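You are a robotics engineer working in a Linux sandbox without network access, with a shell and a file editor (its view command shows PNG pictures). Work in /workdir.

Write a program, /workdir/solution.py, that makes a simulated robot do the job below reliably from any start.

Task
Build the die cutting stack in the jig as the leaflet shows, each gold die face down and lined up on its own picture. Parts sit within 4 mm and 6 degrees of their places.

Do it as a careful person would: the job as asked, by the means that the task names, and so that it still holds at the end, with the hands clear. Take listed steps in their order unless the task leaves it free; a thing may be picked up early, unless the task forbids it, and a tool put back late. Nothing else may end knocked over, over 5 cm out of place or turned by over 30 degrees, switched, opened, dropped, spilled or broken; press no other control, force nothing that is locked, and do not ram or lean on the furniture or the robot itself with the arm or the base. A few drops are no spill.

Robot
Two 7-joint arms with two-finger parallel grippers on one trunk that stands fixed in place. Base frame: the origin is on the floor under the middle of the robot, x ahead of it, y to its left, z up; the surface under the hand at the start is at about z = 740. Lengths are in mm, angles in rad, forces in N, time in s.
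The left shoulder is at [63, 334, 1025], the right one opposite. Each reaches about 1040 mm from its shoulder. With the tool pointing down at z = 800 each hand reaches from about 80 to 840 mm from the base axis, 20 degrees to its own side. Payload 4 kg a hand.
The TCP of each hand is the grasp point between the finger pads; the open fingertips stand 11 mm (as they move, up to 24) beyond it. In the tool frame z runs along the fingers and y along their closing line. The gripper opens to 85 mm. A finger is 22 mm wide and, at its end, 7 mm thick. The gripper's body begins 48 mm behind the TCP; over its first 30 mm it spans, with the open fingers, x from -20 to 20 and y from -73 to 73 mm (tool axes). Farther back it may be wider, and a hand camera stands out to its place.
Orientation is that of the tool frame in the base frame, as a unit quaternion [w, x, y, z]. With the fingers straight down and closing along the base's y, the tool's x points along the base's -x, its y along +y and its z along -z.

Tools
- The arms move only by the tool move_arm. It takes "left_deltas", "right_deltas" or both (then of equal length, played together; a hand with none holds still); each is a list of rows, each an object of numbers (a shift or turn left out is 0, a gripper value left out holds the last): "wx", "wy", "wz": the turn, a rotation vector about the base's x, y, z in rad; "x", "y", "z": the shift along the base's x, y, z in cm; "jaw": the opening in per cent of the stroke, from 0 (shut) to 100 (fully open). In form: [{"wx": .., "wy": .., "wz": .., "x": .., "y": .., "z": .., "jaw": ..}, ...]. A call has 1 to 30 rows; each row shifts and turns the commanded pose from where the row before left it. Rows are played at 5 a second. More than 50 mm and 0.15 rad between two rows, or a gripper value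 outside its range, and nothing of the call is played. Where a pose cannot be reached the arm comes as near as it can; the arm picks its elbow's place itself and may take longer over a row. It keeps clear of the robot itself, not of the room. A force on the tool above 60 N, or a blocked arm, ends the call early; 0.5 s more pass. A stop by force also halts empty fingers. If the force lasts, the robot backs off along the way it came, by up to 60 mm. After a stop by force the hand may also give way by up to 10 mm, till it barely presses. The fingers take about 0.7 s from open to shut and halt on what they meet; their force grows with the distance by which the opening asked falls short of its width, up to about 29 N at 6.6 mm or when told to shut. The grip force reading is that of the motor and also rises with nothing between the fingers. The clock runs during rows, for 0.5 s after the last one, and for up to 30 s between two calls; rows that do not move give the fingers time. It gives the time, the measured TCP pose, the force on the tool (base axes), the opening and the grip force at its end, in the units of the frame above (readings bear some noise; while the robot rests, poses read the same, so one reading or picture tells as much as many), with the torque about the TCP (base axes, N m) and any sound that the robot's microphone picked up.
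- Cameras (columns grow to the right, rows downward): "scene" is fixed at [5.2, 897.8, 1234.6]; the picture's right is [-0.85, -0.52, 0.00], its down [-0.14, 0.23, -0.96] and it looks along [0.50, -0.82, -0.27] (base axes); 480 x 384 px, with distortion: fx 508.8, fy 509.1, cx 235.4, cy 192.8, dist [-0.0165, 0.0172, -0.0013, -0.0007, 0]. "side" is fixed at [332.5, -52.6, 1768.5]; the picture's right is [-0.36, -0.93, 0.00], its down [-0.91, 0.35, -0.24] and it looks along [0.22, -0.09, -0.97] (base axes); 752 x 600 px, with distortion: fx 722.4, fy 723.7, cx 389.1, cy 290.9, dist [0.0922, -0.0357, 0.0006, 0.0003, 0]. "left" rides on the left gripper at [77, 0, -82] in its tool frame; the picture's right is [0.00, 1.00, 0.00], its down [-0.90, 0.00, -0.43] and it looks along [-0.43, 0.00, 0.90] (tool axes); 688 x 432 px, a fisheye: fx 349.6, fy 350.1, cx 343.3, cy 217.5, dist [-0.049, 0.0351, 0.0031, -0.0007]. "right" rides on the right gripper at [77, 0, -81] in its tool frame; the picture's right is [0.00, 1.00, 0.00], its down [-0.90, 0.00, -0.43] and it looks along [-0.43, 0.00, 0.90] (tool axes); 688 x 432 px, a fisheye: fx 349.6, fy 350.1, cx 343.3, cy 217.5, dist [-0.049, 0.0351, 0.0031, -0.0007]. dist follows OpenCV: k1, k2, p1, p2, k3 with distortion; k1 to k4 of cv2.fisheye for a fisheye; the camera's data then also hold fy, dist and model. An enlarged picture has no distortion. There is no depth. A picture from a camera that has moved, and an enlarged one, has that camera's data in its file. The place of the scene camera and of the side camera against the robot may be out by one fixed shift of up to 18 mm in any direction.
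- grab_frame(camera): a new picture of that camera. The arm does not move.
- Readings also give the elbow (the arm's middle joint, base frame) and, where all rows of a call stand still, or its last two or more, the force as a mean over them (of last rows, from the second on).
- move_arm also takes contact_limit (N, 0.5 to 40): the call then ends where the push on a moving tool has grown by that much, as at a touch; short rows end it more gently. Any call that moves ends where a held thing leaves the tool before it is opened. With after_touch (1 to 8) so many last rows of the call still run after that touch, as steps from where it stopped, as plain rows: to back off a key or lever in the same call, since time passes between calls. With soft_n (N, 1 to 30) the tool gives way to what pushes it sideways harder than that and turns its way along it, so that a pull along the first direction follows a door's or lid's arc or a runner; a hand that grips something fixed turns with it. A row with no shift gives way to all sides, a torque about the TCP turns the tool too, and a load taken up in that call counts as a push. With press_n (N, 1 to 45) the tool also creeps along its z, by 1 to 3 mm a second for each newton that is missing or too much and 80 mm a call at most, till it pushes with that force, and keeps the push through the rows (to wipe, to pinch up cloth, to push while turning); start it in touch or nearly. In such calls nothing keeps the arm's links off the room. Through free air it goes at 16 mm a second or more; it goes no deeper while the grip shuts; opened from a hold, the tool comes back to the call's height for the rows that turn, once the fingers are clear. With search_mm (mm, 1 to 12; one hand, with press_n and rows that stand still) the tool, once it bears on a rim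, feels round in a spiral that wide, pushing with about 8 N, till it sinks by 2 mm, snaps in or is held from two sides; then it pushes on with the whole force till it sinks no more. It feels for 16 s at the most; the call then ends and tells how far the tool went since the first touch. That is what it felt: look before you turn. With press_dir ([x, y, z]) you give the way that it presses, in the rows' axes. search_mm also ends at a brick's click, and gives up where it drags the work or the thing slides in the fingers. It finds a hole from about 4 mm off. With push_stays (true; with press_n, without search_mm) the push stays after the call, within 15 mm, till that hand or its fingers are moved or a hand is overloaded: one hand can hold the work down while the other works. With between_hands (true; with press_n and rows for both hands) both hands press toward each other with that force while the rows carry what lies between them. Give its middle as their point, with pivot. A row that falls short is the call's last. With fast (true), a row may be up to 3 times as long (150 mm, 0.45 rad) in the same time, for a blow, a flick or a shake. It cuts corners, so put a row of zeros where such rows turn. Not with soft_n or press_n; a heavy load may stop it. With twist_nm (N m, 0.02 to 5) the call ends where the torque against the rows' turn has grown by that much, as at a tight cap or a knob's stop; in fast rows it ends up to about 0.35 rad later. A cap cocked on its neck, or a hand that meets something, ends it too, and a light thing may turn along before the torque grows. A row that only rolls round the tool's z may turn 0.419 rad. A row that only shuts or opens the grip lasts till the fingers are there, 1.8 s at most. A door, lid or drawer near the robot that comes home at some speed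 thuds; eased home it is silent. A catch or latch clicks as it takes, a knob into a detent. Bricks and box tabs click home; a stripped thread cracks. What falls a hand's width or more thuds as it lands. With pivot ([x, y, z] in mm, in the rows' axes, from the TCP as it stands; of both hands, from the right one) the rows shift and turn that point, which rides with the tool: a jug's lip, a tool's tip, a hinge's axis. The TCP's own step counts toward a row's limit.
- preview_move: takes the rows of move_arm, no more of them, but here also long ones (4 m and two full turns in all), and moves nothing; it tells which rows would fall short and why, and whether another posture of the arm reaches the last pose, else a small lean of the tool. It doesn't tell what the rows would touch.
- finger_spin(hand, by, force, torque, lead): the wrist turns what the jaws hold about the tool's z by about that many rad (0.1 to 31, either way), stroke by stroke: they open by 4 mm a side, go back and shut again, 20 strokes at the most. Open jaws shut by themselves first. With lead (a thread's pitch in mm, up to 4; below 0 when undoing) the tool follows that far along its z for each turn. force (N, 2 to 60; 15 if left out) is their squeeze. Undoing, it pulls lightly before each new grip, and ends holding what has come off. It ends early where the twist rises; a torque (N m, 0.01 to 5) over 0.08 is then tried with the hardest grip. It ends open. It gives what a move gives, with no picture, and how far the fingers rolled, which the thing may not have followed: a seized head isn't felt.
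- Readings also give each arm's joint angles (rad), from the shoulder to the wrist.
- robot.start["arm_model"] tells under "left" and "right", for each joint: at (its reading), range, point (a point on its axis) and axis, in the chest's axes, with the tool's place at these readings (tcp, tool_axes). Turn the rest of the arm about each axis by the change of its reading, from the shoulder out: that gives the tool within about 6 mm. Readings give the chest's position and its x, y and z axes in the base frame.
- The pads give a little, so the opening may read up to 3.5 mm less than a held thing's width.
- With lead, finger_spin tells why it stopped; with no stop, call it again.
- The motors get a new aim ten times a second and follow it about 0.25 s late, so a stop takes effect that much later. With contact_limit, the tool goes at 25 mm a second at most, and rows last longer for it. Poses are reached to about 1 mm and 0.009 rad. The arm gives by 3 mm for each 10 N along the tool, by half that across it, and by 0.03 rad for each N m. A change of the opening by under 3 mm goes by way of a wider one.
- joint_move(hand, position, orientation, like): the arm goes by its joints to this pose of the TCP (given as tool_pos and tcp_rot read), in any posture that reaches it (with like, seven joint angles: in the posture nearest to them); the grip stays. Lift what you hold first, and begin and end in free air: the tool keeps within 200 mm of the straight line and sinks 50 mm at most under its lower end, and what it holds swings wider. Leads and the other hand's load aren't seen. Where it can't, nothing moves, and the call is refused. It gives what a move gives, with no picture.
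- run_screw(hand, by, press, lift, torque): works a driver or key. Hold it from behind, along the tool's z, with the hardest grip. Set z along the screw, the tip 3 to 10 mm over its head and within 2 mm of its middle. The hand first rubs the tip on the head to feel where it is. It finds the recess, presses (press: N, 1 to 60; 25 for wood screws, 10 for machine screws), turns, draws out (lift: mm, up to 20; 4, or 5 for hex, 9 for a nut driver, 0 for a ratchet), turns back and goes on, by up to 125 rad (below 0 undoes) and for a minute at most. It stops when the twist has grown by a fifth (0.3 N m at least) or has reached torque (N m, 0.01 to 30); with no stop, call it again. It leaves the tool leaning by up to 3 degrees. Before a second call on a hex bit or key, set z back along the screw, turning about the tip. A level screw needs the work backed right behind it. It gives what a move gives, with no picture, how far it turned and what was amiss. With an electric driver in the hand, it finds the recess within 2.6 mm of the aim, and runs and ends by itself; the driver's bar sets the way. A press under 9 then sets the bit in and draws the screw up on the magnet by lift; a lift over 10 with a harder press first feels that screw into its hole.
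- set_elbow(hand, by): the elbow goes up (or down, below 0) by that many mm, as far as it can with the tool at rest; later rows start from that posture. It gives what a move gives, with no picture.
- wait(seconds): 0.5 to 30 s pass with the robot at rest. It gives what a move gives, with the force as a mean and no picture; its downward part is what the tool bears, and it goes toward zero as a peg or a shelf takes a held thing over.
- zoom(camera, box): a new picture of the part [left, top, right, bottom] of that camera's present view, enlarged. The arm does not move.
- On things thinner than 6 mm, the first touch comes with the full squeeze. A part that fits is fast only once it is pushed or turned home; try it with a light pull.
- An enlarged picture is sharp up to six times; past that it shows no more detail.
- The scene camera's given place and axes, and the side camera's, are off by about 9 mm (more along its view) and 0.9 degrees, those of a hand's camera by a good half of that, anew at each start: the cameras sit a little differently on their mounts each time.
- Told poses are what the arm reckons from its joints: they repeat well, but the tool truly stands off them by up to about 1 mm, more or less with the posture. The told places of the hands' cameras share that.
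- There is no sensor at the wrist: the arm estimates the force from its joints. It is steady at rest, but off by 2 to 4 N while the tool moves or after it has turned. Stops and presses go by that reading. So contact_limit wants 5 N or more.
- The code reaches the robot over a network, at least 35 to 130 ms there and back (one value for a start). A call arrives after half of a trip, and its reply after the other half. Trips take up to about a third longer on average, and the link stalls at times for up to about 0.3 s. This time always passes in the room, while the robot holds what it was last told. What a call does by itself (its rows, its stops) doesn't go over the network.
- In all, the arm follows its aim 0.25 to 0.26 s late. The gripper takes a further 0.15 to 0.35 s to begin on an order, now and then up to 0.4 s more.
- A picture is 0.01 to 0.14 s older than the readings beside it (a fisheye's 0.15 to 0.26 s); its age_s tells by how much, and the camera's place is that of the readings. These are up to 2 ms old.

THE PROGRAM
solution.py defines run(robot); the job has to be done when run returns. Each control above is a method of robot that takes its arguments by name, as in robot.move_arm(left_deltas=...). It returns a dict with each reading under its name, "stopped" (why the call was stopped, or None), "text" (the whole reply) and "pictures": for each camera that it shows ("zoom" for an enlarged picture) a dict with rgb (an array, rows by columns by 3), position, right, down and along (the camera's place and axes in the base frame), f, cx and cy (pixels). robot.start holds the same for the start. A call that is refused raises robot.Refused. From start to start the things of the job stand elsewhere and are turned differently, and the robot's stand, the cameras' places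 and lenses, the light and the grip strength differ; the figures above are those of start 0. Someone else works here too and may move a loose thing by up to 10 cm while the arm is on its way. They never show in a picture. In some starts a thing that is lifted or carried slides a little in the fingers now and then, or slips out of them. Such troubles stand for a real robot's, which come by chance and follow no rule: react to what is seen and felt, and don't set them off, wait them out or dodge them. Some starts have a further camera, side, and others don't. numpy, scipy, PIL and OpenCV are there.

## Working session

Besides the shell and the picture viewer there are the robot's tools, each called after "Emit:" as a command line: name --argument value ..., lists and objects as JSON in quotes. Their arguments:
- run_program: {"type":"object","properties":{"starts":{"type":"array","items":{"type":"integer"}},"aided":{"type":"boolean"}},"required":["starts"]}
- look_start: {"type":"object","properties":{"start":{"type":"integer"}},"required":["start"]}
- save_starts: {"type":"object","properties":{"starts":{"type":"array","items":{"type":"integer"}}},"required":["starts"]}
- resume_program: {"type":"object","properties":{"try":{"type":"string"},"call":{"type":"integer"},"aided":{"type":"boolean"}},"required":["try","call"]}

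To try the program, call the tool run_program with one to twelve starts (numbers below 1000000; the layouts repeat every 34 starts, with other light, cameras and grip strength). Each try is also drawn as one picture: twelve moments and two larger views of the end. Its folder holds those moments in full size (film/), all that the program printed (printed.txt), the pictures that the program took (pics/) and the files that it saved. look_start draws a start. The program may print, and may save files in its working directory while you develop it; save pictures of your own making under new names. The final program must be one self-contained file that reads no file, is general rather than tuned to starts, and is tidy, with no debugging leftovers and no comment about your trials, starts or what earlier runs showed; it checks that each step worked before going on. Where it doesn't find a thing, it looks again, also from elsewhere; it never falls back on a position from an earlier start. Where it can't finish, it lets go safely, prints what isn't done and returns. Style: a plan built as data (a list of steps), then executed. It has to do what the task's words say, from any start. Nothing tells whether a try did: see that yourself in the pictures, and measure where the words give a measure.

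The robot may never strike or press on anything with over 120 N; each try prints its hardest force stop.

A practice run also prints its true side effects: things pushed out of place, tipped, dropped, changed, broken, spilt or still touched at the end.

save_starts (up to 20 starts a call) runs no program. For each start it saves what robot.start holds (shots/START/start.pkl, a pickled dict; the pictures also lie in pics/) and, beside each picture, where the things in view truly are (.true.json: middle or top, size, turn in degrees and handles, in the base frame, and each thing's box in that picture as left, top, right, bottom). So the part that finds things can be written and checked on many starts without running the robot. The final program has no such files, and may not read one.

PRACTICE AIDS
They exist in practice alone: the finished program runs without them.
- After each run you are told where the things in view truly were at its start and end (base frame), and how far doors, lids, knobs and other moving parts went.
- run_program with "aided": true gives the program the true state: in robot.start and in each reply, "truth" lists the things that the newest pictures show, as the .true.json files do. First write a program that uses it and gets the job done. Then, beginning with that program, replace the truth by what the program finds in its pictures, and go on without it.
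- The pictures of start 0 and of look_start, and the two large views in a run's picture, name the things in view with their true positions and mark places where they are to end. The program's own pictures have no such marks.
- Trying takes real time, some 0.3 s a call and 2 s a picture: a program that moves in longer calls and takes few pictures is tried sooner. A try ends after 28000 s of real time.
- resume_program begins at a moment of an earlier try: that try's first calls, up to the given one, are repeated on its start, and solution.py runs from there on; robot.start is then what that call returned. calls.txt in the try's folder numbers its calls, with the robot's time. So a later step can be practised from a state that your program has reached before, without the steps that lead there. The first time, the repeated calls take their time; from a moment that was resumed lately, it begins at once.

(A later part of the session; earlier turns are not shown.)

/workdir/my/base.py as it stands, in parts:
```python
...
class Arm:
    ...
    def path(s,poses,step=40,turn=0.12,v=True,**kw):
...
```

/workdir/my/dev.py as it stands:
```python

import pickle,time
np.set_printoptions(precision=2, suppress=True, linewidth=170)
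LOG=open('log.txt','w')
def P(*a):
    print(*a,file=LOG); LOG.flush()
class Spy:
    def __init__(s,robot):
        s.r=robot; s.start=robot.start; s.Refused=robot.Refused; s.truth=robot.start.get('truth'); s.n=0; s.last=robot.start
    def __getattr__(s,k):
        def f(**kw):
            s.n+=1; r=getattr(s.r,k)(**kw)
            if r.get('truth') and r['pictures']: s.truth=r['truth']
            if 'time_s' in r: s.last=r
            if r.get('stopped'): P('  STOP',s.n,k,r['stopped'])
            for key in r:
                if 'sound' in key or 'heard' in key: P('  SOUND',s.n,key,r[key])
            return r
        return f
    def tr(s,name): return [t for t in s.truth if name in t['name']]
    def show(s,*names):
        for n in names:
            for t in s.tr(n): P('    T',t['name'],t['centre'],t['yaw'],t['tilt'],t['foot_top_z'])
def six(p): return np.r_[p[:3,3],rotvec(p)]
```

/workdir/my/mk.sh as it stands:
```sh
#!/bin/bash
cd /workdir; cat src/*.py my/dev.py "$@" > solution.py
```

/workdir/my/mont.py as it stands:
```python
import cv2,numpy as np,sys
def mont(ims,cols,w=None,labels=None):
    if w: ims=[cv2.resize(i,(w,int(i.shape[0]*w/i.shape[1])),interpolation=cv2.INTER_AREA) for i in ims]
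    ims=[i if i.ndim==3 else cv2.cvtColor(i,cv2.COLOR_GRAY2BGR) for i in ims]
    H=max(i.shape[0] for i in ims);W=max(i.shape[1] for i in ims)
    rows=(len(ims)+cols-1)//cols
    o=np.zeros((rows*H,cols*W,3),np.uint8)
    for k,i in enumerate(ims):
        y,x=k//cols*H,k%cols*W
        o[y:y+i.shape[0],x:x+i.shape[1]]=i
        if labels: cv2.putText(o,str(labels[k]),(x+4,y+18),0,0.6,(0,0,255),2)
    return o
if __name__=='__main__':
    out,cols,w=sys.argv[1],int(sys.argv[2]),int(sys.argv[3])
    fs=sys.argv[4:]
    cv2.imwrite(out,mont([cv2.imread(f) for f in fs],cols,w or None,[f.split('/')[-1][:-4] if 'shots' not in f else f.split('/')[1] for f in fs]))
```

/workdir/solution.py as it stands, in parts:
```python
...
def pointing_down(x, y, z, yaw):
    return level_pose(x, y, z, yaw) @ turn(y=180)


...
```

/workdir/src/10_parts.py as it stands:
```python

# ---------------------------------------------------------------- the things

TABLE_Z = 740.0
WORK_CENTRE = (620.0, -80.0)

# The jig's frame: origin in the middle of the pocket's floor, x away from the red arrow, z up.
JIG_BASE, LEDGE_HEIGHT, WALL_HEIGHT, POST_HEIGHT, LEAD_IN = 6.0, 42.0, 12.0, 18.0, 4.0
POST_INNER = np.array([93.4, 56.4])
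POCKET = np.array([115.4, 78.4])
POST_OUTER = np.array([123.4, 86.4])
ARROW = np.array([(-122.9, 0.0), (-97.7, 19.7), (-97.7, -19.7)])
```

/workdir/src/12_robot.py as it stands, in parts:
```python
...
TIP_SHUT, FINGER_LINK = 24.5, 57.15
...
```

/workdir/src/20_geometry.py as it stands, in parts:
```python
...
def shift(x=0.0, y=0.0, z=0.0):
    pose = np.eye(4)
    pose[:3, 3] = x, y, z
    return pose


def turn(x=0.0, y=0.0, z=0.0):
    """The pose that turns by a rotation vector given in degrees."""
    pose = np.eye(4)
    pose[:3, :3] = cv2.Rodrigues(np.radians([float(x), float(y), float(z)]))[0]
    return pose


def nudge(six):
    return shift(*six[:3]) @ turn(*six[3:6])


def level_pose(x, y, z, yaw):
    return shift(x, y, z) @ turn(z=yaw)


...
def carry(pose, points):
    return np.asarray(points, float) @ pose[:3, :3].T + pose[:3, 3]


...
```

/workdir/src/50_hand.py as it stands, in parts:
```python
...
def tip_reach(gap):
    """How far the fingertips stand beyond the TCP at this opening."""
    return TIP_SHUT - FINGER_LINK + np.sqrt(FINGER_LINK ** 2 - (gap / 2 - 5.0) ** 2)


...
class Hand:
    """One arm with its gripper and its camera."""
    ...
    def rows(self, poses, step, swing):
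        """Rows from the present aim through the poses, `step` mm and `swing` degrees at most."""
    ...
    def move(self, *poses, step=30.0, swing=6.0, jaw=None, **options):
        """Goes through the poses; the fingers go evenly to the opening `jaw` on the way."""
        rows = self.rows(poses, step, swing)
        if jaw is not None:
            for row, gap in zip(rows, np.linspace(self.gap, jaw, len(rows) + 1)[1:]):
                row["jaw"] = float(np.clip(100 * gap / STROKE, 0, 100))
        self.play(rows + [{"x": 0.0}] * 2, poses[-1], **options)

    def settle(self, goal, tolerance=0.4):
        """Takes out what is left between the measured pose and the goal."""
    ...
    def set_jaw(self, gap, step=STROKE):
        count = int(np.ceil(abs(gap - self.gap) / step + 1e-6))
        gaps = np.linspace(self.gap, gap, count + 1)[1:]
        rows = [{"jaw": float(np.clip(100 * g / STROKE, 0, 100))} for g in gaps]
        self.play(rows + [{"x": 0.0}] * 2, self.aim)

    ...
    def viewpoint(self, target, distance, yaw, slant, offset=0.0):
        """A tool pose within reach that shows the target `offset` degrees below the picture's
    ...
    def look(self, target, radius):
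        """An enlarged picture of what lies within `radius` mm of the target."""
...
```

```bash
cd /workdir/runs/008_start6; cat log.txt; cd pics; python3 /workdir/my/mont.py /workdir/my/a.png 5 360 $(ls *zoom.png | sed -n '1,5p;7,11p')
```

```text
spot [629. -71. 788.   0.   0.   0.]
[ 561.    -30.7  1084.7    44.39  165.04   -3.43] [ 0.5   0.65 -0.28  0.86  0.32  1.6   1.92]
[ 631.9   -71.7   987.7   -31.4  -176.54   -0.72] [ 0.3   0.87 -0.35  0.74  0.26  1.57  2.25]
[ 629.2  -106.    993.7  -121.91 -121.56  -11.59] [ 0.2   0.74 -0.2   0.97 -0.04  1.38  1.23]
[ 597.2   -82.2  1003.7  -175.02  -30.51  -16.23] [ 0.51  0.57  0.13  1.23 -0.06  1.16 -0.04]
right [630.61 -60.55 788.61  -0.12   0.06   0.49] [ 3.   -1.64 -3.36 -0.39  0.2  -0.09] 0.8375350140056023 14
[ 536.9   -84.1  1079.1   -43.87  161.01   -3.03] [ 0.68  0.73 -0.34  0.74  0.42  1.57  1.71]
[615.2  -49.   986.8  -30.47 173.31  -6.87] [ 0.47  0.92 -0.43  0.66  0.34  1.5   2.07]
[ 632.    -26.4   993.7   122.24 -121.9    11.27] [ 0.4   0.92 -0.3   0.62  0.09  1.52  1.  ]
[ 599.5   -48.9  1003.6   174.85  -31.01   15.86] [ 0.64  0.77  0.01  0.87  0.04  1.33 -0.29]
left [633.06 -59.32 789.49  -0.13   0.04  -0.03] [-3.87  1.92 -0.52  0.01 -0.05  0.1 ] 0.8668555240793201 23
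[ 501.1    99.7  1078.7    90.16    0.      0.  ] [-0.28  0.72 -0.15  1.84 -1.37  1.58  0.98]
0.4 [ 1.2 -3.4 -0.6] [ 0.38  0.89  0.41  0.94 -0.33  1.36 -0.52]
```

View /workdir/my/a.png

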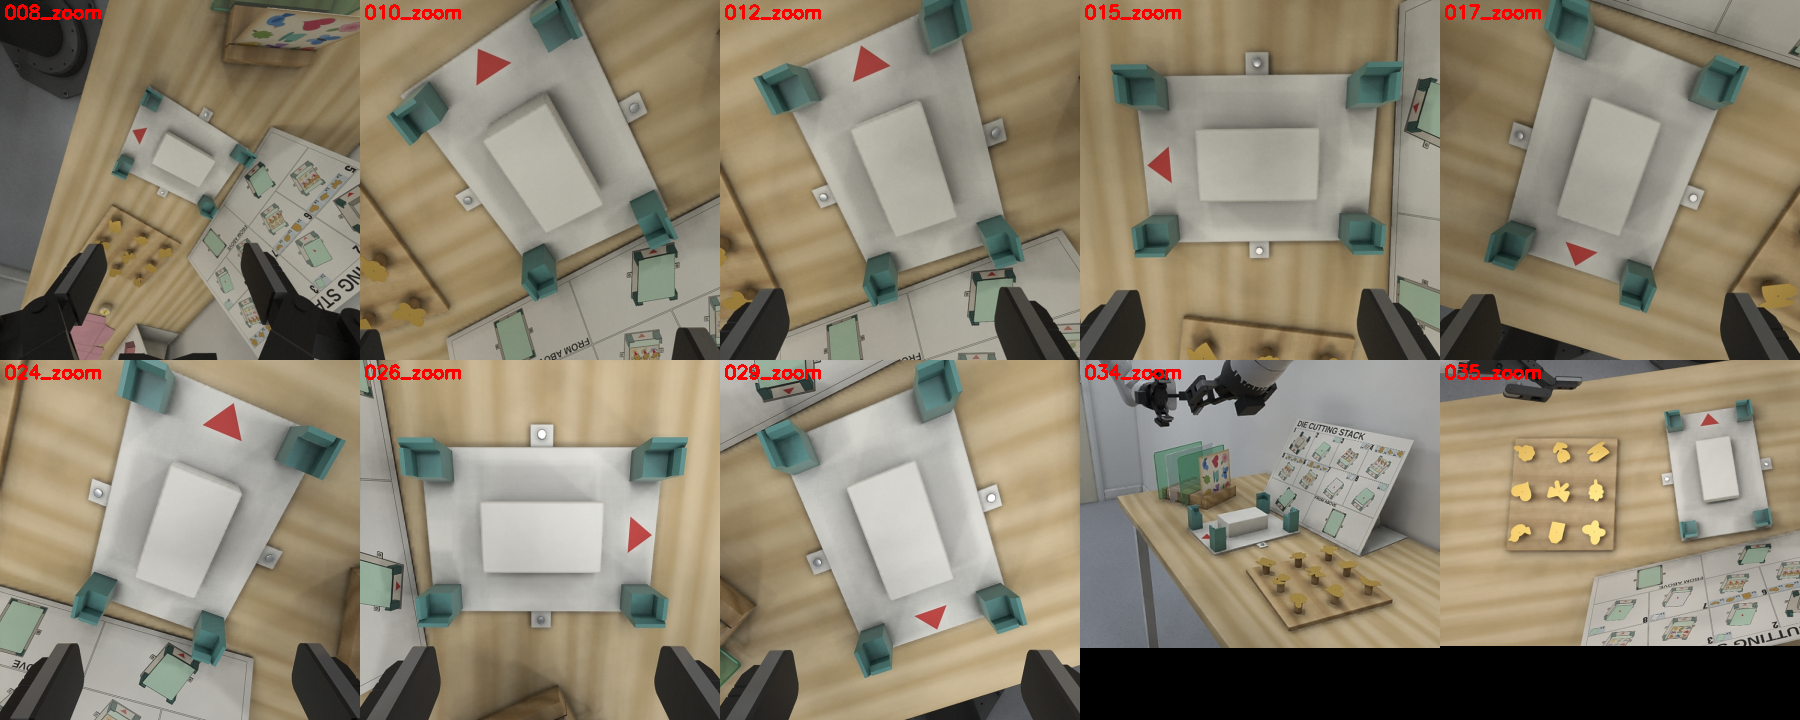

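```bash
cd /workdir; cat > my/e2.py <<'E'
def grip_pose(W,depth,lean,s=0):
    # tool z along -y of the part, camera (tool x) toward +x, wrist leaning toward -x
    return shift(s,W/2-depth,0)@turn(z=lean)@turn(x=90)@shift(z=-TIP_SHUT)
def lay(robot,L,R,t,size,level,th,lean,depth,name,walls=True):
    Ln,W,T=size
    part=level_pose(*t['centre'][:2],750+W/2,t['yaw']+90)@turn(x=90)
    G=grip_pose(W,depth,lean); g=part@shift(z=-2)@G
    L.move(shift(z=80)@g,jaw=25); L.move(g,step=15); L.set_jaw(0); P('grip',L.gap,L.force,L.joints,robot.n)
    L.move(shift(z=45)@g,step=8); 
    def hinge(a,dy=0,dz=0): return L.jig@shift(0,-W/2+dy,level+dz)@turn(x=a)@shift(0,W/2,T/2)
    dy=max(0,T*np.sin(np.radians(th))-0.5) if walls else 0
    L.move(hinge(90,60,60)@G,hinge(th,dy+3,30)@G,step=20,swing=4); P('hover',L.gap,L.force,L.joints,robot.n)
    c=carry(L.jig,[0,0,30]); R.look(c,140); robot.show(name); P('   exp',(L.pose@inv(G))[:3,3])
    L.move(hinge(th,dy,1)@G,step=3); L.settle(hinge(th,dy,1)@G); P('down',L.force); R.look(c,140); robot.show(name); P('   exp',(L.pose@inv(G))[:3,3])
    L.set_jaw(14,3); 
    g0=hinge(th,dy,0)@G
    corner=np.array([-11.,0,0]); corner=min(([-11.,0,0],[11.,0,0]),key=lambda k:carry(G,k)[1]); 
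    sgn=-np.sign(g0[2,1])
    def tip(gap): return np.array([corner[0],sgn*gap/2,tip_reach(gap)])
    def put(point,gap): return shift(*(point-carry(g0,tip(gap))))@g0
    e0=carry(hinge(th,dy),[0,W/2,-T/2]); c0=carry(g0,tip(T))
    d=W/2-carry(G,tip(T))[1]; gap=(d*np.sin(np.radians(th))+T+4)/np.cos(np.radians(th))
    L.set_jaw(gap,4); R.look(c,140); robot.show(name)
    low=level+7.5*np.cos(np.radians(th))+1.5; path=[]
    for a in np.arange(th-10,0,-1.):
        p=c0+carry(hinge(a,dy*a/th),[0,W/2,-T/2])-e0
        if carry(inv(L.jig),p)[2]<low: break
        path.append(p)
    L.move(*[put(p,gap) for p in path[::-3][::-1]],step=10); R.look(c,140); robot.show(name)
    q=carry(inv(L.jig),path[-1]); P('tip',q,L.force,gap)
    s=np.sin(np.radians(th))*7.5
    L.move(*[put(carry(L.jig,k),gap) for k in ([q[0],max(q[1],78.5-s),low],[q[0],79,level+1.5],[q[0],83,level+1.5])],step=1); P('off',L.force,robot.n)
    L.move(L.aim@shift(z=-100),shift(z=100)@L.aim@shift(z=-100)); R.look(c,140); robot.show(name)
def run(robot):
    robot=Spy(robot); L,R=Hand(robot,'left'),Hand(robot,'right')
    R.jig=nudge([630.61,-60.55,788.61,-0.12,0.06,0.49]);R.mount=nudge([3.,-1.64,-3.36,-0.39,0.2,-0.09])
    L.jig=nudge([633.06,-59.32,789.49,-0.13,0.04,-0.03]);L.mount=nudge([-3.87,1.92,-0.52,0.01,-0.05,0.1])
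    robot.grab_frame(camera='side')
    pl=sorted(robot.tr('green'),key=lambda t:t['centre'][1]); sh=robot.tr('sheet')[0]; sm=robot.tr('shim')[0]
    R.move(R.viewpoint(carry(L.jig,[0,0,30]),330,10,40,-5))
    lay(robot,L,R,pl[0],(229,155,3),0,60,20,16,'green')
    lay(robot,L,R,sh,(152,152,.3),3,50,20,10,'sheet',False)
    R.move(R.viewpoint(L.jig[:3,3],220,-60,10,-10)); R.look(L.jig[:3,3],110); R.move(R.viewpoint(carry(L.jig,[0,0,30]),330,10,40,-5))
    lay(robot,L,R,sm,(229,155,1),3.3,50,20,14,'shim')
    lay(robot,L,R,pl[1],(229,155,3),4.3,50,20,16,'green')
    robot.show('sheet','shim')
E
my/mk.sh my/e2.py; sed -n 22,30p runs/008_start6/calls.txt
```

```text
22 41.4 s move_arm
23 41.5 s zoom
24 46.0 s move_arm
25 50.9 s move_arm
26 54.1 s move_arm
27 54.2 s zoom
28 54.2 s zoom
29 57.4 s move_arm
30 57.5 s grab_frame
```

Emit:
resume_program --try "008_start6" --call 24 --aided true

```text
start 6: the program crashed; ended at 67 s after 9 calls; force stops 0; side effects: ds rack tipped; ds plate0 is still touched; picture: runs/009_start6/film.png
truly, at the start (base frame, mm): green cutting plate middle [649.0, 234.0, 827.0], turned -63.0 degrees; garden topper sheet middle [672.0, 189.0, 826.0], turned -63.0 degrees; wild rose die middle [541.0, -431.0, 776.0], turned -74.0 degrees; butterfly die middle [718.0, -311.0, 776.0], turned -149.0 degrees; tulip die middle [552.0, -360.0, 776.0], turned -74.0 degrees; heart die middle [616.0, -440.0, 776.0], turned -126.0 degrees; teacup die middle [563.0, -289.0, 776.0], turned -64.0 degrees; bow die middle [629.0, -371.0, 776.0], turned -114.0 degrees; bluebird die middle [697.0, -455.0, 776.0], turned -79.0 degrees; oak leaf die middle [639.0, -300.0, 776.0], turned -94.0 degrees; gift tag die middle [709.0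, -383.0, 776.0], turned -109.0 degrees; milky shim middle [627.0, 278.0, 827.0], turned -63.0 degrees; green cutting plate middle [605.0, 323.0, 827.0], turned -63.0 degrees; plate rack middle [639.0, 254.0, 759.0], turned -63.0 degrees; die board middle [630.0, -371.0, 758.0], turned -99.0 degrees
truly, at the end (base frame, mm): green cutting plate middle [641.0, -43.0, 888.0], turned 68.0 degrees; garden topper sheet middle [700.0, 24.0, 802.0], turned 112.0 degrees; wild rose die middle [541.0, -431.0, 776.0], turned -74.0 degrees; butterfly die middle [718.0, -311.0, 776.0], turned -149.0 degrees; tulip die middle [552.0, -360.0, 776.0], turned -74.0 degrees; heart die middle [616.0, -440.0, 776.0], turned -126.0 degrees; teacup die middle [563.0, -289.0, 776.0], turned -64.0 degrees; bow die middle [629.0, -371.0, 776.0], turned -114.0 degrees; bluebird die middle [697.0, -455.0, 776.0], turned -79.0 degrees; oak leaf die middle [639.0, -300.0, 776.0], turned -94.0 degrees; gift tag die middle [709.0, -383.0, 776.0], turned -109.0 degrees; milky shim middle [678.0, 72.0, 888.0], turned 115.0 degrees; green cutting plate middle [665.0, 94.0, 930.0], turned 115.0 degrees; plate rack middle [659.0, 115.0, 833.0], turned -62.0 degrees; die stack leaflet middle [884.0, -111.0, 873.0], turned -86.0 degrees; die board middle [630.0, -371.0, 758.0], turned -99.0 degrees
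Traceback (most recent call last):
  File "solution.py", line 593, in run
    lay(robot,L,R,pl[0],(229,155,3),0,60,20,16,'green')
    ~~~^^^^^^^^^^^^^^^^^^^^^^^^^^^^^^^^^^^^^^^^^^^^^^^^
  File "solution.py", line 564, in lay
    L.move(hinge(90,60,60)@G,hinge(th,dy+3,30)@G,step=20,swing=4); P('hover',L.gap,L.force,L.joints,robot.n)
    ~~~~~~^^^^^^^^^^^^^^^^^^^^^^^^^^^^^^^^^^^^^^^^^^^^^^^^^^^^^^^
  File "solution.py", line 464, in move
    self.play(rows + [{"x": 0.0}] * 2, poses[-1], **options)
    ~~~~~~~~~^^^^^^^^^^^^^^^^^^^^^^^^^^^^^^^^^^^^^^^^^^^^^^^
  File "solution.py", line 456, in play
    raise Trouble(f"the {self.side} hand fell short by {distance:.0f} mm, {angle:.0f} deg")
<run_path>.Trouble: the left hand fell short by 10 mm, 2 deg
```

```bash
cd /workdir; python3 - <<'E'
s=open('my/e2.py').read()
s=s.replace("L.move(shift(z=45)@g,step=8); ","L.move(shift(z=45)@g,step=8); up=175 if level==0 else 80; L.move(shift(z=up)@g)")
s=s.replace("hinge(90,60,60)@G","hinge(90,60,up-38)@G")
open('my/e2.py','w').write(s)
E
cat >> my/dev.py <<'E'
def guard(f):
    def g(robot):
        try: f(robot)
        except Exception:
            import traceback; P(traceback.format_exc()); print('EXC')
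    return g
E
cat > my/mk.sh <<'E'
#!/bin/bash
cd /workdir; cat src/*.py my/dev.py "$@" > solution.py; echo "run=guard(run)" >> solution.py
E
my/mk.sh my/e2.py
```

```text
(no output)
```

Emit:
resume_program --try "008_start6" --call 24 --aided true

```text
start 6: the program ran to its end; ended at 220 s after 89 calls; force stops 0; side effects: none; picture: runs/010_start6/film.png
truly, at the start (base frame, mm): green cutting plate middle [649.0, 234.0, 827.0], turned -63.0 degrees; garden topper sheet middle [672.0, 189.0, 826.0], turned -63.0 degrees; wild rose die middle [541.0, -431.0, 776.0], turned -74.0 degrees; butterfly die middle [718.0, -311.0, 776.0], turned -149.0 degrees; tulip die middle [552.0, -360.0, 776.0], turned -74.0 degrees; heart die middle [616.0, -440.0, 776.0], turned -126.0 degrees; teacup die middle [563.0, -289.0, 776.0], turned -64.0 degrees; bow die middle [629.0, -371.0, 776.0], turned -114.0 degrees; bluebird die middle [697.0, -455.0, 776.0], turned -79.0 degrees; oak leaf die middle [639.0, -300.0, 776.0], turned -94.0 degrees; gift tag die middle [709.0, -383.0, 776.0], turned -109.0 degrees; milky shim middle [627.0, 278.0, 827.0], turned -63.0 degrees; green cutting plate middle [605.0, 323.0, 827.0], turned -63.0 degrees; plate rack middle [639.0, 254.0, 759.0], turned -63.0 degrees; die board middle [630.0, -371.0, 758.0], turned -99.0 degrees
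truly, at the end (base frame, mm): green cutting plate middle [633.0, -61.0, 792.0], turned -90.0 degrees; garden topper sheet middle [633.0, -79.0, 793.0], turned -90.0 degrees; wild rose die middle [541.0, -431.0, 776.0], turned -74.0 degrees; butterfly die middle [718.0, -311.0, 776.0], turned -149.0 degrees; tulip die middle [552.0, -360.0, 776.0], turned -74.0 degrees; heart die middle [616.0, -440.0, 776.0], turned -126.0 degrees; teacup die middle [563.0, -289.0, 776.0], turned -64.0 degrees; bow die middle [629.0, -371.0, 776.0], turned -114.0 degrees; bluebird die middle [697.0, -455.0, 776.0], turned -79.0 degrees; oak leaf die middle [639.0, -300.0, 776.0], turned -94.0 degrees; gift tag die middle [709.0, -383.0, 776.0], turned -109.0 degrees; milky shim middle [633.0, -61.0, 794.0], turned -90.0 degrees; green cutting plate middle [633.0, -61.0, 796.0], turned -90.0 degrees; plate rack middle [639.0, 254.0, 759.0], turned -63.0 degrees; die stack leaflet middle [884.0, -111.0, 873.0], turned -86.0 degrees; die board middle [630.0, -371.0, 758.0], turned -99.0 degrees
```

```bash
cd /workdir/runs/010_start6; cat log.txt; cd pics; python3 /workdir/my/mont.py /workdir/my/a.png 6 310 $(ls *zoom.png | head -24)
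```

```text
grip 3.3 [ 0.7 -4.8 -1.8] [ 0.43  0.61  0.23  1.53  0.13  0.75 -0.81] 7
hover 3.3 [ 1.6 -2.5 -2.5] [ 0.33  0.64 -0.25  1.46 -0.24  0.5  -0.4 ] 10
    T green cutting plate [634.0, -95.0, 887.0] -90.0 60 [819.0, 955.0]
    T green cutting plate [605.0, 323.0, 827.0] -63.0 88 [750.0, 905.0]
   exp [632.9  -95.56 886.99]
down [ 0.1 -0.5 -2.6]
    T green cutting plate [634.0, -97.0, 859.0] -90.0 60 [791.0, 927.0]
    T green cutting plate [605.0, 323.0, 827.0] -63.0 88 [750.0, 905.0]
   exp [632.91 -97.26 858.41]
    T green cutting plate [634.0, -89.0, 852.0] -90.0 51 [790.0, 913.0]
    T green cutting plate [605.0, 323.0, 827.0] -63.0 88 [750.0, 905.0]
    T green cutting plate [633.0, -62.0, 803.0] -90.0 8 [790.0, 816.0]
    T green cutting plate [605.0, 323.0, 827.0] -63.0 88 [750.0, 905.0]
tip [-10.37  66.08   7.22] [ 2.3 -2.5 -0.9] 48.05457189913035
off [ 0.1 -3.2 -2.2] 22
    T green cutting plate [633.0, -61.0, 792.0] -90.0 0 [790.0, 793.0]
    T green cutting plate [605.0, 323.0, 827.0] -63.0 88 [750.0, 905.0]
grip 0.4 [ 0.3 -2.6 -0.7] [ 0.41  0.68  0.09  1.37  0.24  0.86 -0.95] 27
hover 0.4 [ 1.4 -1.6 -1. ] [-0.06  0.73 -0.67  1.61 -0.21  0.3  -0.28] 30
    T garden topper sheet [632.0, -83.0, 881.0] -90.0 50 [823.0, 939.0]
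   exp [631.82 -83.37 880.53]
down [ 2.1 -1.5 -1.4]
    T garden topper sheet [634.0, -86.0, 853.0] -90.0 50 [794.0, 911.0]
   exp [633.37 -85.72 852.2 ]
    T garden topper sheet [634.0, -81.0, 848.0] -90.0 46 [793.0, 903.0]
    T garden topper sheet [633.0, -79.0, 793.0] -90.0 0 [793.0, 794.0]
tip [-10.41  66.15  11.13] [ 1.  -1.8  0.4] 22.85990558962424
off [ 1.6 -2.6 -1.1] 42
    T garden topper sheet [633.0, -79.0, 793.0] -90.0 0 [793.0, 794.0]
grip 0.7 [ 1.8 -1.9  0.2] [ 0.11  0.55 -0.15  1.63  0.45  0.74 -1.  ] 50
hover 0.7 [ 0.8 -2.8 -1.1] [-0.12  0.77 -0.8   1.61  0.15  0.29 -0.59] 54
    T milky shim [632.0, -84.0, 883.0] -90.0 50 [823.0, 943.0]
   exp [632.01 -84.39 882.68]
down [ 0.2 -1.5 -1.7]
    T milky shim [634.0, -88.0, 854.0] -90.0 50 [794.0, 913.0]
   exp [633.23 -87.52 853.68]
    T milky shim [633.0, -83.0, 848.0] -90.0 45 [794.0, 903.0]
    T milky shim [633.0, -61.0, 803.0] -90.0 7 [794.0, 813.0]
tip [-10.4   64.72  11.39] [ 1.  -2.4 -0.2] 28.748097724925724
off [ 1.9 -2.9 -1.6] 66
    T milky shim [633.0, -61.0, 794.0] -90.0 0 [794.0, 794.0]
grip 3.3 [ 2.8 -3.5 -0.6] [-0.19  0.53 -0.45  1.74  0.66  0.73 -1.11] 71
hover 3.3 [-0.8 -2.  -2.6] [-0.18  0.83 -0.94  1.6   0.51  0.34 -0.9 ] 75
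    T green cutting plate [633.0, -61.0, 792.0] -90.0 0 [790.0, 793.0]
    T green cutting plate [632.0, -83.0, 884.0] -90.0 50 [823.0, 945.0]
   exp [631.86 -82.09 884.65]
down [ 1.9 -1.  -1.9]
    T green cutting plate [633.0, -61.0, 792.0] -90.0 0 [790.0, 793.0]
    T green cutting plate [633.0, -87.0, 855.0] -90.0 50 [794.0, 915.0]
   exp [632.96 -86.31 855.27]
    T green cutting plate [633.0, -61.0, 792.0] -90.0 0 [790.0, 793.0]
    T green cutting plate [634.0, -82.0, 849.0] -90.0 44 [794.0, 904.0]
    T green cutting plate [633.0, -61.0, 792.0] -90.0 0 [790.0, 793.0]
    T green cutting plate [633.0, -61.0, 805.0] -90.0 7 [794.0, 816.0]
tip [-10.37  63.64  10.81] [ 1.8 -2.1 -1.2] 34.32163024314546
off [ 0.1 -1.7 -0.6] 87
    T green cutting plate [633.0, -61.0, 792.0] -90.0 0 [790.0, 793.0]
    T green cutting plate [633.0, -61.0, 796.0] -90.0 0 [794.0, 798.0]
    T garden topper sheet [633.0, -79.0, 793.0] -90.0 0 [793.0, 794.0]
    T milky shim [633.0, -61.0, 794.0] -90.0 0 [794.0, 794.0]
```

View /workdir/my/a.png

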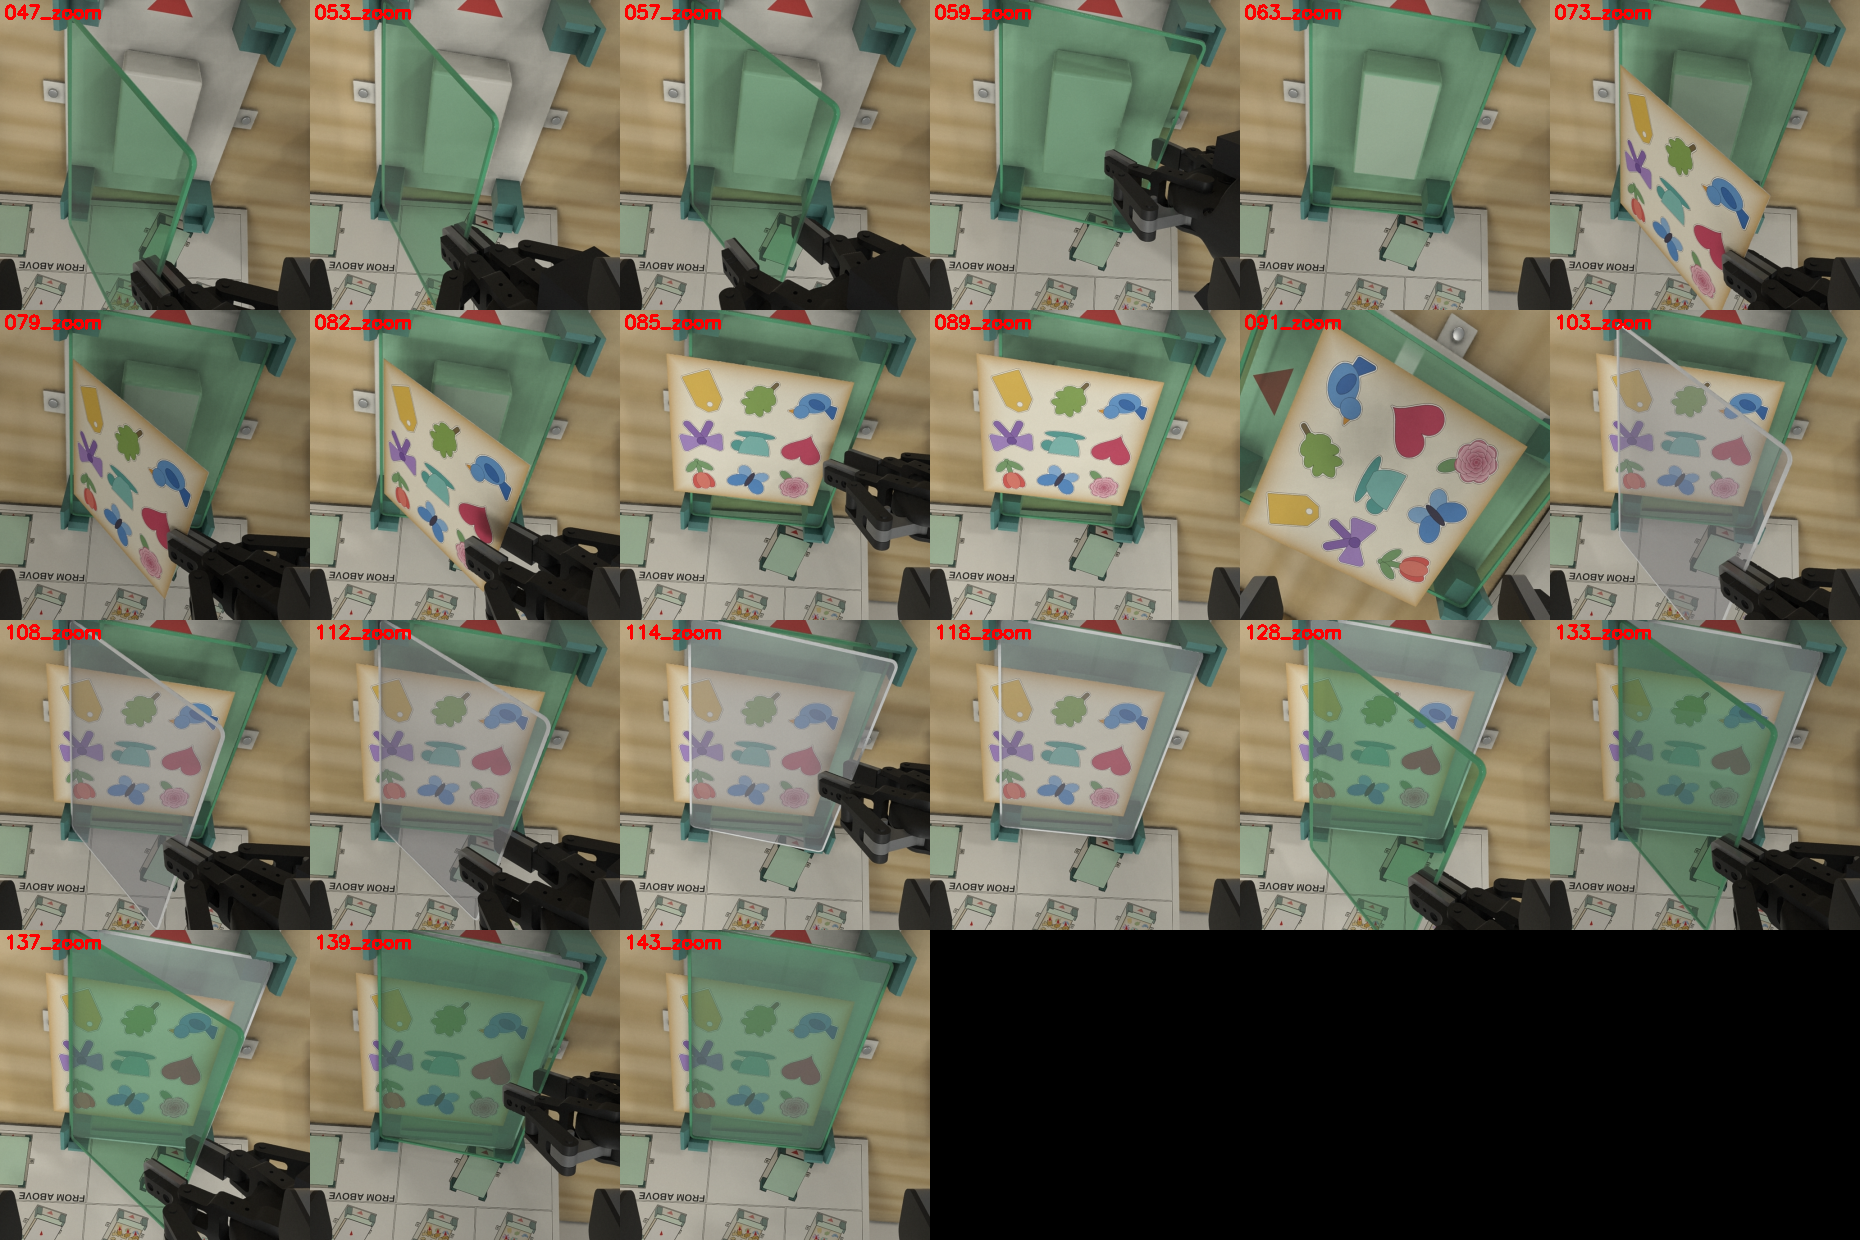

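```bash
cd /workdir
sed -i 's/JIG_BASE, LEDGE_HEIGHT, WALL_HEIGHT, POST_HEIGHT, LEAD_IN = 6.0/JIG_BASE, LEDGE_HEIGHT, WALL_HEIGHT, POST_HEIGHT, LEAD_IN = 8.0/' src/10_parts.py
python3 - <<'E'
s=open('my/e2.py').read()
s=s.replace("    L.move(*[put(p,gap) for p in path[::-3][::-1]],step=10); R.look(c,140); robot.show(name)","    for p in path[::-4][::-1]: L.move(put(p,gap),step=5); R.look(c,140); robot.show(name)")
s=s.replace("if walls else 0","if walls else 6")
s=s[:s.index("    lay(robot,L,R,pl[0]")]+'''    lay(robot,L,R,sh,(152,152,.3),3,38,20,14,'sheet',False)
    L.move(pointing_down(420,380,1100,90))
    g=R.jig@shift(0,0,3.5+tip_reach(70))@pointing_down(0,0,0,-90)
    R.move(shift(z=60)@g,jaw=70); R.move(shift(z=6)@g); P(R.force)
    for z in (3,2,1,0,-1,-2):
        R.move(shift(z=z)@g); P(z,R.pose[2,3]-g[2,3],R.force)
        if z==3: f0=R.force
        if R.force[2]-f0[2]>4: break
    R.look(R.jig[:3,3],100); robot.show('sheet')
    R.move(shift(10,10)@R.aim@turn(z=10),step=2,swing=1); P(R.force);R.look(R.jig[:3,3],100); robot.show('sheet','green')
    R.move(shift(-10,-10)@R.aim@turn(z=-10),step=2,swing=1); P(R.force);R.look(R.jig[:3,3],100); robot.show('sheet','green')
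    R.move(shift(z=50)@R.aim,step=10)
    R.move(R.viewpoint(R.jig[:3,3],230,-90,0,-12),jaw=85); R.look(R.jig[:3,3],100); robot.show('sheet')
    for x,y in product((-38,38),(-38,38)): R.look(carry(R.jig,[x,y,3]),55)
'''
open('my/e3.py','w').write(s)
E
my/mk.sh my/e3.py; sed -n 46,52p runs/010_start6/calls.txt
```

```text
46 90.7 s move_arm
47 93.2 s move_arm
48 93.3 s zoom
49 95.7 s move_arm
50 97.8 s move_arm
51 99.6 s move_arm
52 101.8 s move_arm
```

Emit:
resume_program --try "010_start6" --call 48 --aided true

```text
start 6: the program ran to its end; ended at 108 s after 10 calls; force stops 0; side effects: ds topper is still touched; picture: runs/011_start6/film.png
truly, at the start (base frame, mm): green cutting plate middle [649.0, 234.0, 827.0], turned -63.0 degrees; garden topper sheet middle [672.0, 189.0, 826.0], turned -63.0 degrees; wild rose die middle [541.0, -431.0, 776.0], turned -74.0 degrees; butterfly die middle [718.0, -311.0, 776.0], turned -149.0 degrees; tulip die middle [552.0, -360.0, 776.0], turned -74.0 degrees; heart die middle [616.0, -440.0, 776.0], turned -126.0 degrees; teacup die middle [563.0, -289.0, 776.0], turned -64.0 degrees; bow die middle [629.0, -371.0, 776.0], turned -114.0 degrees; bluebird die middle [697.0, -455.0, 776.0], turned -79.0 degrees; oak leaf die middle [639.0, -300.0, 776.0], turned -94.0 degrees; gift tag die middle [709.0, -383.0, 776.0], turned -109.0 degrees; milky shim middle [627.0, 278.0, 827.0], turned -63.0 degrees; green cutting plate middle [605.0, 323.0, 827.0], turned -63.0 degrees; plate rack middle [639.0, 254.0, 759.0], turned -63.0 degrees; die board middle [630.0, -371.0, 758.0], turned -99.0 degrees
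truly, at the end (base frame, mm): green cutting plate middle [633.0, -61.0, 792.0], turned -90.0 degrees; garden topper sheet middle [634.0, -61.0, 910.0], turned -110.0 degrees; wild rose die middle [541.0, -431.0, 776.0], turned -74.0 degrees; butterfly die middle [718.0, -311.0, 776.0], turned -149.0 degrees; tulip die middle [552.0, -360.0, 776.0], turned -74.0 degrees; heart die middle [616.0, -440.0, 776.0], turned -126.0 degrees; teacup die middle [563.0, -289.0, 776.0], turned -64.0 degrees; bow die middle [629.0, -371.0, 776.0], turned -114.0 degrees; bluebird die middle [697.0, -455.0, 776.0], turned -79.0 degrees; oak leaf die middle [639.0, -300.0, 776.0], turned -94.0 degrees; gift tag die middle [709.0, -383.0, 776.0], turned -109.0 degrees; milky shim middle [627.0, 278.0, 827.0], turned -63.0 degrees; green cutting plate middle [605.0, 323.0, 827.0], turned -63.0 degrees; die stack leaflet middle [884.0, -111.0, 873.0], turned -86.0 degrees; plate rack middle [639.0, 254.0, 759.0], turned -63.0 degrees; die board middle [630.0, -371.0, 758.0], turned -99.0 degrees
EXC
```

```bash
cd /workdir/runs/011_start6; grep -v 323 log.txt
```

```text
grip 0.4 [ 1.4 -3.4 -1.2] [ 0.41  0.68  0.1   1.38  0.24  0.84 -0.96] 7
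Traceback (most recent call last):
  File "solution.py", line 555, in g
    try: f(robot)
         ~^^^^^^^
  File "solution.py", line 599, in run
    lay(robot,L,R,sh,(152,152,.3),3,38,20,14,'sheet',False)
    ~~~^^^^^^^^^^^^^^^^^^^^^^^^^^^^^^^^^^^^^^^^^^^^^^^^^^^^
  File "solution.py", line 570, in lay
    L.move(hinge(90,60,up-38)@G,hinge(th,dy+3,30)@G,step=20,swing=4); P('hover',L.gap,L.force,L.joints,robot.n)
    ~~~~~~^^^^^^^^^^^^^^^^^^^^^^^^^^^^^^^^^^^^^^^^^^^^^^^^^^^^^^^^^^
  File "solution.py", line 464, in move
    self.play(rows + [{"x": 0.0}] * 2, poses[-1], **options)
    ~~~~~~~~~^^^^^^^^^^^^^^^^^^^^^^^^^^^^^^^^^^^^^^^^^^^^^^^
  File "solution.py", line 456, in play
    raise Trouble(f"the {self.side} hand fell short by {distance:.0f} mm, {angle:.0f} deg")
<run_path>.Trouble: the left hand fell short by 95 mm, 51 deg
```

```bash
cd /workdir; python3 - <<'E'
s=open('my/dev.py').read()
s=s.replace("""                if 'sound' in key or 'heard' in key: P('  SOUND',s.n,key,r[key])""","""                if k not in ('zoom','grab_frame','preview_move') and key not in s.start and key!='truth' and 'joints allow' not in key: P('  NOTE',s.n,key,'::',r[key] if r[key]!=key else '')""")
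s=s.replace("P(traceback.format_exc())","P(traceback.format_exc()[-400:])")
open('my/dev.py','w').write(s)
s=open('my/e3.py').read()
s=s.replace("3,38,20,14,","3,38,0,14,")
s=s.replace("    L.move(hinge(90,60,up-38)","""    for ln in (0,10,20,30): P(ln,robot.preview_move(left_deltas=L.rows([k@grip_pose(W,depth,ln) for k in (hinge(90,60,up-38),hinge(th,dy+3,30))],1e3,1e3))['text'])
    L.move(hinge(90,60,up-38)""")
open('my/e3.py','w').write(s)
E
my/mk.sh my/e3.py
```

```text
(no output)
```

Emit:
resume_program --try "010_start6" --call 48 --aided true

```text
start 6: the program ran to its end; ended at 108 s after 14 calls; force stops 0; side effects: ds topper is still touched; picture: runs/012_start6/film.png
truly, at the start (base frame, mm): green cutting plate middle [649.0, 234.0, 827.0], turned -63.0 degrees; garden topper sheet middle [672.0, 189.0, 826.0], turned -63.0 degrees; wild rose die middle [541.0, -431.0, 776.0], turned -74.0 degrees; butterfly die middle [718.0, -311.0, 776.0], turned -149.0 degrees; tulip die middle [552.0, -360.0, 776.0], turned -74.0 degrees; heart die middle [616.0, -440.0, 776.0], turned -126.0 degrees; teacup die middle [563.0, -289.0, 776.0], turned -64.0 degrees; bow die middle [629.0, -371.0, 776.0], turned -114.0 degrees; bluebird die middle [697.0, -455.0, 776.0], turned -79.0 degrees; oak leaf die middle [639.0, -300.0, 776.0], turned -94.0 degrees; gift tag die middle [709.0, -383.0, 776.0], turned -109.0 degrees; milky shim middle [627.0, 278.0, 827.0], turned -63.0 degrees; green cutting plate middle [605.0, 323.0, 827.0], turned -63.0 degrees; plate rack middle [639.0, 254.0, 759.0], turned -63.0 degrees; die board middle [630.0, -371.0, 758.0], turned -99.0 degrees
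truly, at the end (base frame, mm): green cutting plate middle [633.0, -61.0, 792.0], turned -90.0 degrees; garden topper sheet middle [639.0, -29.0, 909.0], turned -43.0 degrees; wild rose die middle [541.0, -431.0, 776.0], turned -74.0 degrees; butterfly die middle [718.0, -311.0, 776.0], turned -149.0 degrees; tulip die middle [552.0, -360.0, 776.0], turned -74.0 degrees; heart die middle [616.0, -440.0, 776.0], turned -126.0 degrees; teacup die middle [563.0, -289.0, 776.0], turned -64.0 degrees; bow die middle [629.0, -371.0, 776.0], turned -114.0 degrees; bluebird die middle [697.0, -455.0, 776.0], turned -79.0 degrees; oak leaf die middle [639.0, -300.0, 776.0], turned -94.0 degrees; gift tag die middle [709.0, -383.0, 776.0], turned -109.0 degrees; milky shim middle [627.0, 278.0, 827.0], turned -63.0 degrees; green cutting plate middle [605.0, 323.0, 827.0], turned -63.0 degrees; die stack leaflet middle [884.0, -111.0, 873.0], turned -86.0 degrees; plate rack middle [639.0, 254.0, 759.0], turned -63.0 degrees; die board middle [630.0, -371.0, 758.0], turned -99.0 degrees
EXC
```

```bash
cd /workdir/runs/012_start6; grep -v 323 log.txt
```

```text
  NOTE 4 left_mean force :: [0.76, -2.07, -2.01]
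  NOTE 4 right_mean force :: [0.13, 2.02, -0.21]
  NOTE 5 left_mean force :: [1.28, -2.66, -1.51]
  NOTE 5 right_mean force :: [0.06, 2.0, -0.73]
  NOTE 6 left_mean force :: [0.16, -2.67, -0.14]
  NOTE 6 right_mean force :: [0.48, 2.33, -1.61]
  NOTE 7 left_mean force :: [0.63, -2.92, -0.74]
  NOTE 7 right_mean force :: [0.89, 2.27, -1.51]
grip 0.4 [ 1.4 -3.4 -1.1] [ 0.19  0.87 -0.06  0.94  0.04  1.33 -0.71] 7
  NOTE 8 left_mean force :: [1.36, -1.76, -1.13]
  NOTE 8 right_mean force :: [0.61, 2.16, -0.49]
  NOTE 9 left_mean force :: [0.54, -2.68, -1.49]
  NOTE 9 right_mean force :: [0.52, 2.23, -0.08]
0 left hand would fall short: row 1 (row 1: joint 4 at its end (1 is at the shoulder); short by 43.0 mm and 0.07 rad; another posture of the arm reaches the last pose)
10 every row is in reach
20 left hand would fall short: row 1, 2 (row 1: the arm would meet the other arm; short by 6.0 mm and 0.017 rad; another posture of the arm reaches the last pose)
30 left hand would fall short: row 1, 2 (row 1: the arm would meet the other arm; short by 51.0 mm and 0.14 rad; another posture of the arm reaches the last pose)
  NOTE 14 left hand out of reach, approached as far as the arm can :: row 12 (row 12: joint 4 at its end (1 is at the shoulder); short by 9.0 mm and 0.017 rad)
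^^^^^^^^^^^^^^^^^^^^^^^^^^^^^^^^^^^^^^^^^^^
  File "solution.py", line 464, in move
    self.play(rows + [{"x": 0.0}] * 2, poses[-1], **options)
    ~~~~~~~~~^^^^^^^^^^^^^^^^^^^^^^^^^^^^^^^^^^^^^^^^^^^^^^^
  File "solution.py", line 456, in play
    raise Trouble(f"the {self.side} hand fell short by {distance:.0f} mm, {angle:.0f} deg")
<run_path>.Trouble: the left hand fell short by 79 mm, 52 deg
```

```bash
cd /workdir; python3 - <<'E'
s=open('my/dev.py').read()
s=s.replace("and 'joints allow' not in key","and 'joints allow' not in key and 'mean force' not in key")
open('my/dev.py','w').write(s)
s=open('my/e3.py').read()
s=s.replace("3,38,0,14,","3,38,15,14,").replace("330,10,40,-5","330,-90,-30,-12")
s='\n'.join(l for l in s.split('\n') if 'for ln in' not in l)
open('my/e3.py','w').write(s)
E
my/mk.sh my/e3.py
```

```text
(no output)
```

Emit:
resume_program --try "010_start6" --call 48 --aided true

```text
start 6: the program ran to its end; ended at 170 s after 55 calls; force stops 0; side effects: none; picture: runs/013_start6/film.png
truly, at the start (base frame, mm): green cutting plate middle [649.0, 234.0, 827.0], turned -63.0 degrees; garden topper sheet middle [672.0, 189.0, 826.0], turned -63.0 degrees; wild rose die middle [541.0, -431.0, 776.0], turned -74.0 degrees; butterfly die middle [718.0, -311.0, 776.0], turned -149.0 degrees; tulip die middle [552.0, -360.0, 776.0], turned -74.0 degrees; heart die middle [616.0, -440.0, 776.0], turned -126.0 degrees; teacup die middle [563.0, -289.0, 776.0], turned -64.0 degrees; bow die middle [629.0, -371.0, 776.0], turned -114.0 degrees; bluebird die middle [697.0, -455.0, 776.0], turned -79.0 degrees; oak leaf die middle [639.0, -300.0, 776.0], turned -94.0 degrees; gift tag die middle [709.0, -383.0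, 776.0], turned -109.0 degrees; milky shim middle [627.0, 278.0, 827.0], turned -63.0 degrees; green cutting plate middle [605.0, 323.0, 827.0], turned -63.0 degrees; plate rack middle [639.0, 254.0, 759.0], turned -63.0 degrees; die board middle [630.0, -371.0, 758.0], turned -99.0 degrees
truly, at the end (base frame, mm): green cutting plate middle [633.0, -61.0, 792.0], turned -90.0 degrees; garden topper sheet middle [633.0, -68.0, 793.0], turned -91.0 degrees; wild rose die middle [541.0, -431.0, 776.0], turned -74.0 degrees; butterfly die middle [718.0, -311.0, 776.0], turned -149.0 degrees; tulip die middle [552.0, -360.0, 776.0], turned -74.0 degrees; heart die middle [616.0, -440.0, 776.0], turned -126.0 degrees; teacup die middle [563.0, -289.0, 776.0], turned -64.0 degrees; bow die middle [629.0, -371.0, 776.0], turned -114.0 degrees; bluebird die middle [697.0, -455.0, 776.0], turned -79.0 degrees; oak leaf die middle [639.0, -300.0, 776.0], turned -94.0 degrees; gift tag die middle [709.0, -383.0, 776.0], turned -109.0 degrees; milky shim middle [627.0, 278.0, 827.0], turned -63.0 degrees; green cutting plate middle [605.0, 323.0, 827.0], turned -63.0 degrees; die stack leaflet middle [884.0, -111.0, 873.0], turned -86.0 degrees; die board middle [630.0, -371.0, 758.0], turned -99.0 degrees; plate rack middle [639.0, 254.0, 759.0], turned -63.0 degrees
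```

```bash
cd /workdir/runs/013_start6; grep -v 323 log.txt
```

```text
grip 0.4 [ 1.8 -3.6 -0.2] [ 0.34  0.71  0.04  1.29  0.18  0.95 -0.87] 7
hover 0.4 [ 1.6 -0.5 -1.6] [-0.34  0.97 -0.93  1.64 -0.34  0.3   0.06] 10
    T garden topper sheet [633.0, -67.0, 869.0] -90.0 38 [822.0, 916.0]
   exp [632.14 -66.29 868.72]
down [ 1.3 -2.3 -1.8]
    T garden topper sheet [634.0, -69.0, 841.0] -90.0 38 [793.0, 888.0]
   exp [633.1  -68.93 840.48]
    T garden topper sheet [634.0, -67.0, 836.0] -90.0 34 [793.0, 880.0]
    T garden topper sheet [633.0, -65.0, 827.0] -90.0 26 [793.0, 860.0]
    T garden topper sheet [633.0, -63.0, 822.0] -90.0 22 [793.0, 850.0]
    T garden topper sheet [633.0, -64.0, 816.0] -90.0 17 [793.0, 839.0]
    T garden topper sheet [633.0, -65.0, 811.0] -90.0 13 [793.0, 828.0]
    T garden topper sheet [633.0, -66.0, 805.0] -90.0 9 [793.0, 817.0]
    T garden topper sheet [633.0, -67.0, 799.0] -90.0 4 [793.0, 804.0]
tip [-10.68  62.85  11.27] [ 1.9 -2.4  0.7] 18.463517114709553
off [ 1.4 -4.2 -2.1] 32
    T garden topper sheet [632.0, -68.0, 793.0] -90.0 0 [793.0, 794.0]
[1.7 2.1 1.1]
3 2.4972482168989245 [2.3 1.7 0.9]
2 1.3972482168989018 [2.3 1.1 1.3]
1 0.797248216898879 [3.  1.9 1.1]
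0 0.6972482168988563 [2.6 1.5 2.9]
-1 0.5972482168989472 [2.5 1.8 4.6]
-2 0.4972482168989245 [1.8 1.2 5.7]
    T garden topper sheet [633.0, -67.0, 793.0] -90.0 0 [793.0, 794.0]
[0.3 0.6 5.6]
    T garden topper sheet [641.0, -59.0, 793.0] -95.0 0 [793.0, 794.0]
    T green cutting plate [633.0, -61.0, 792.0] -90.0 0 [790.0, 793.0]
[2.6 2.2 5.3]
    T garden topper sheet [634.0, -67.0, 793.0] -91.0 0 [793.0, 794.0]
    T green cutting plate [633.0, -61.0, 792.0] -90.0 0 [790.0, 793.0]
    T garden topper sheet [633.0, -68.0, 793.0] -91.0 0 [793.0, 794.0]
```

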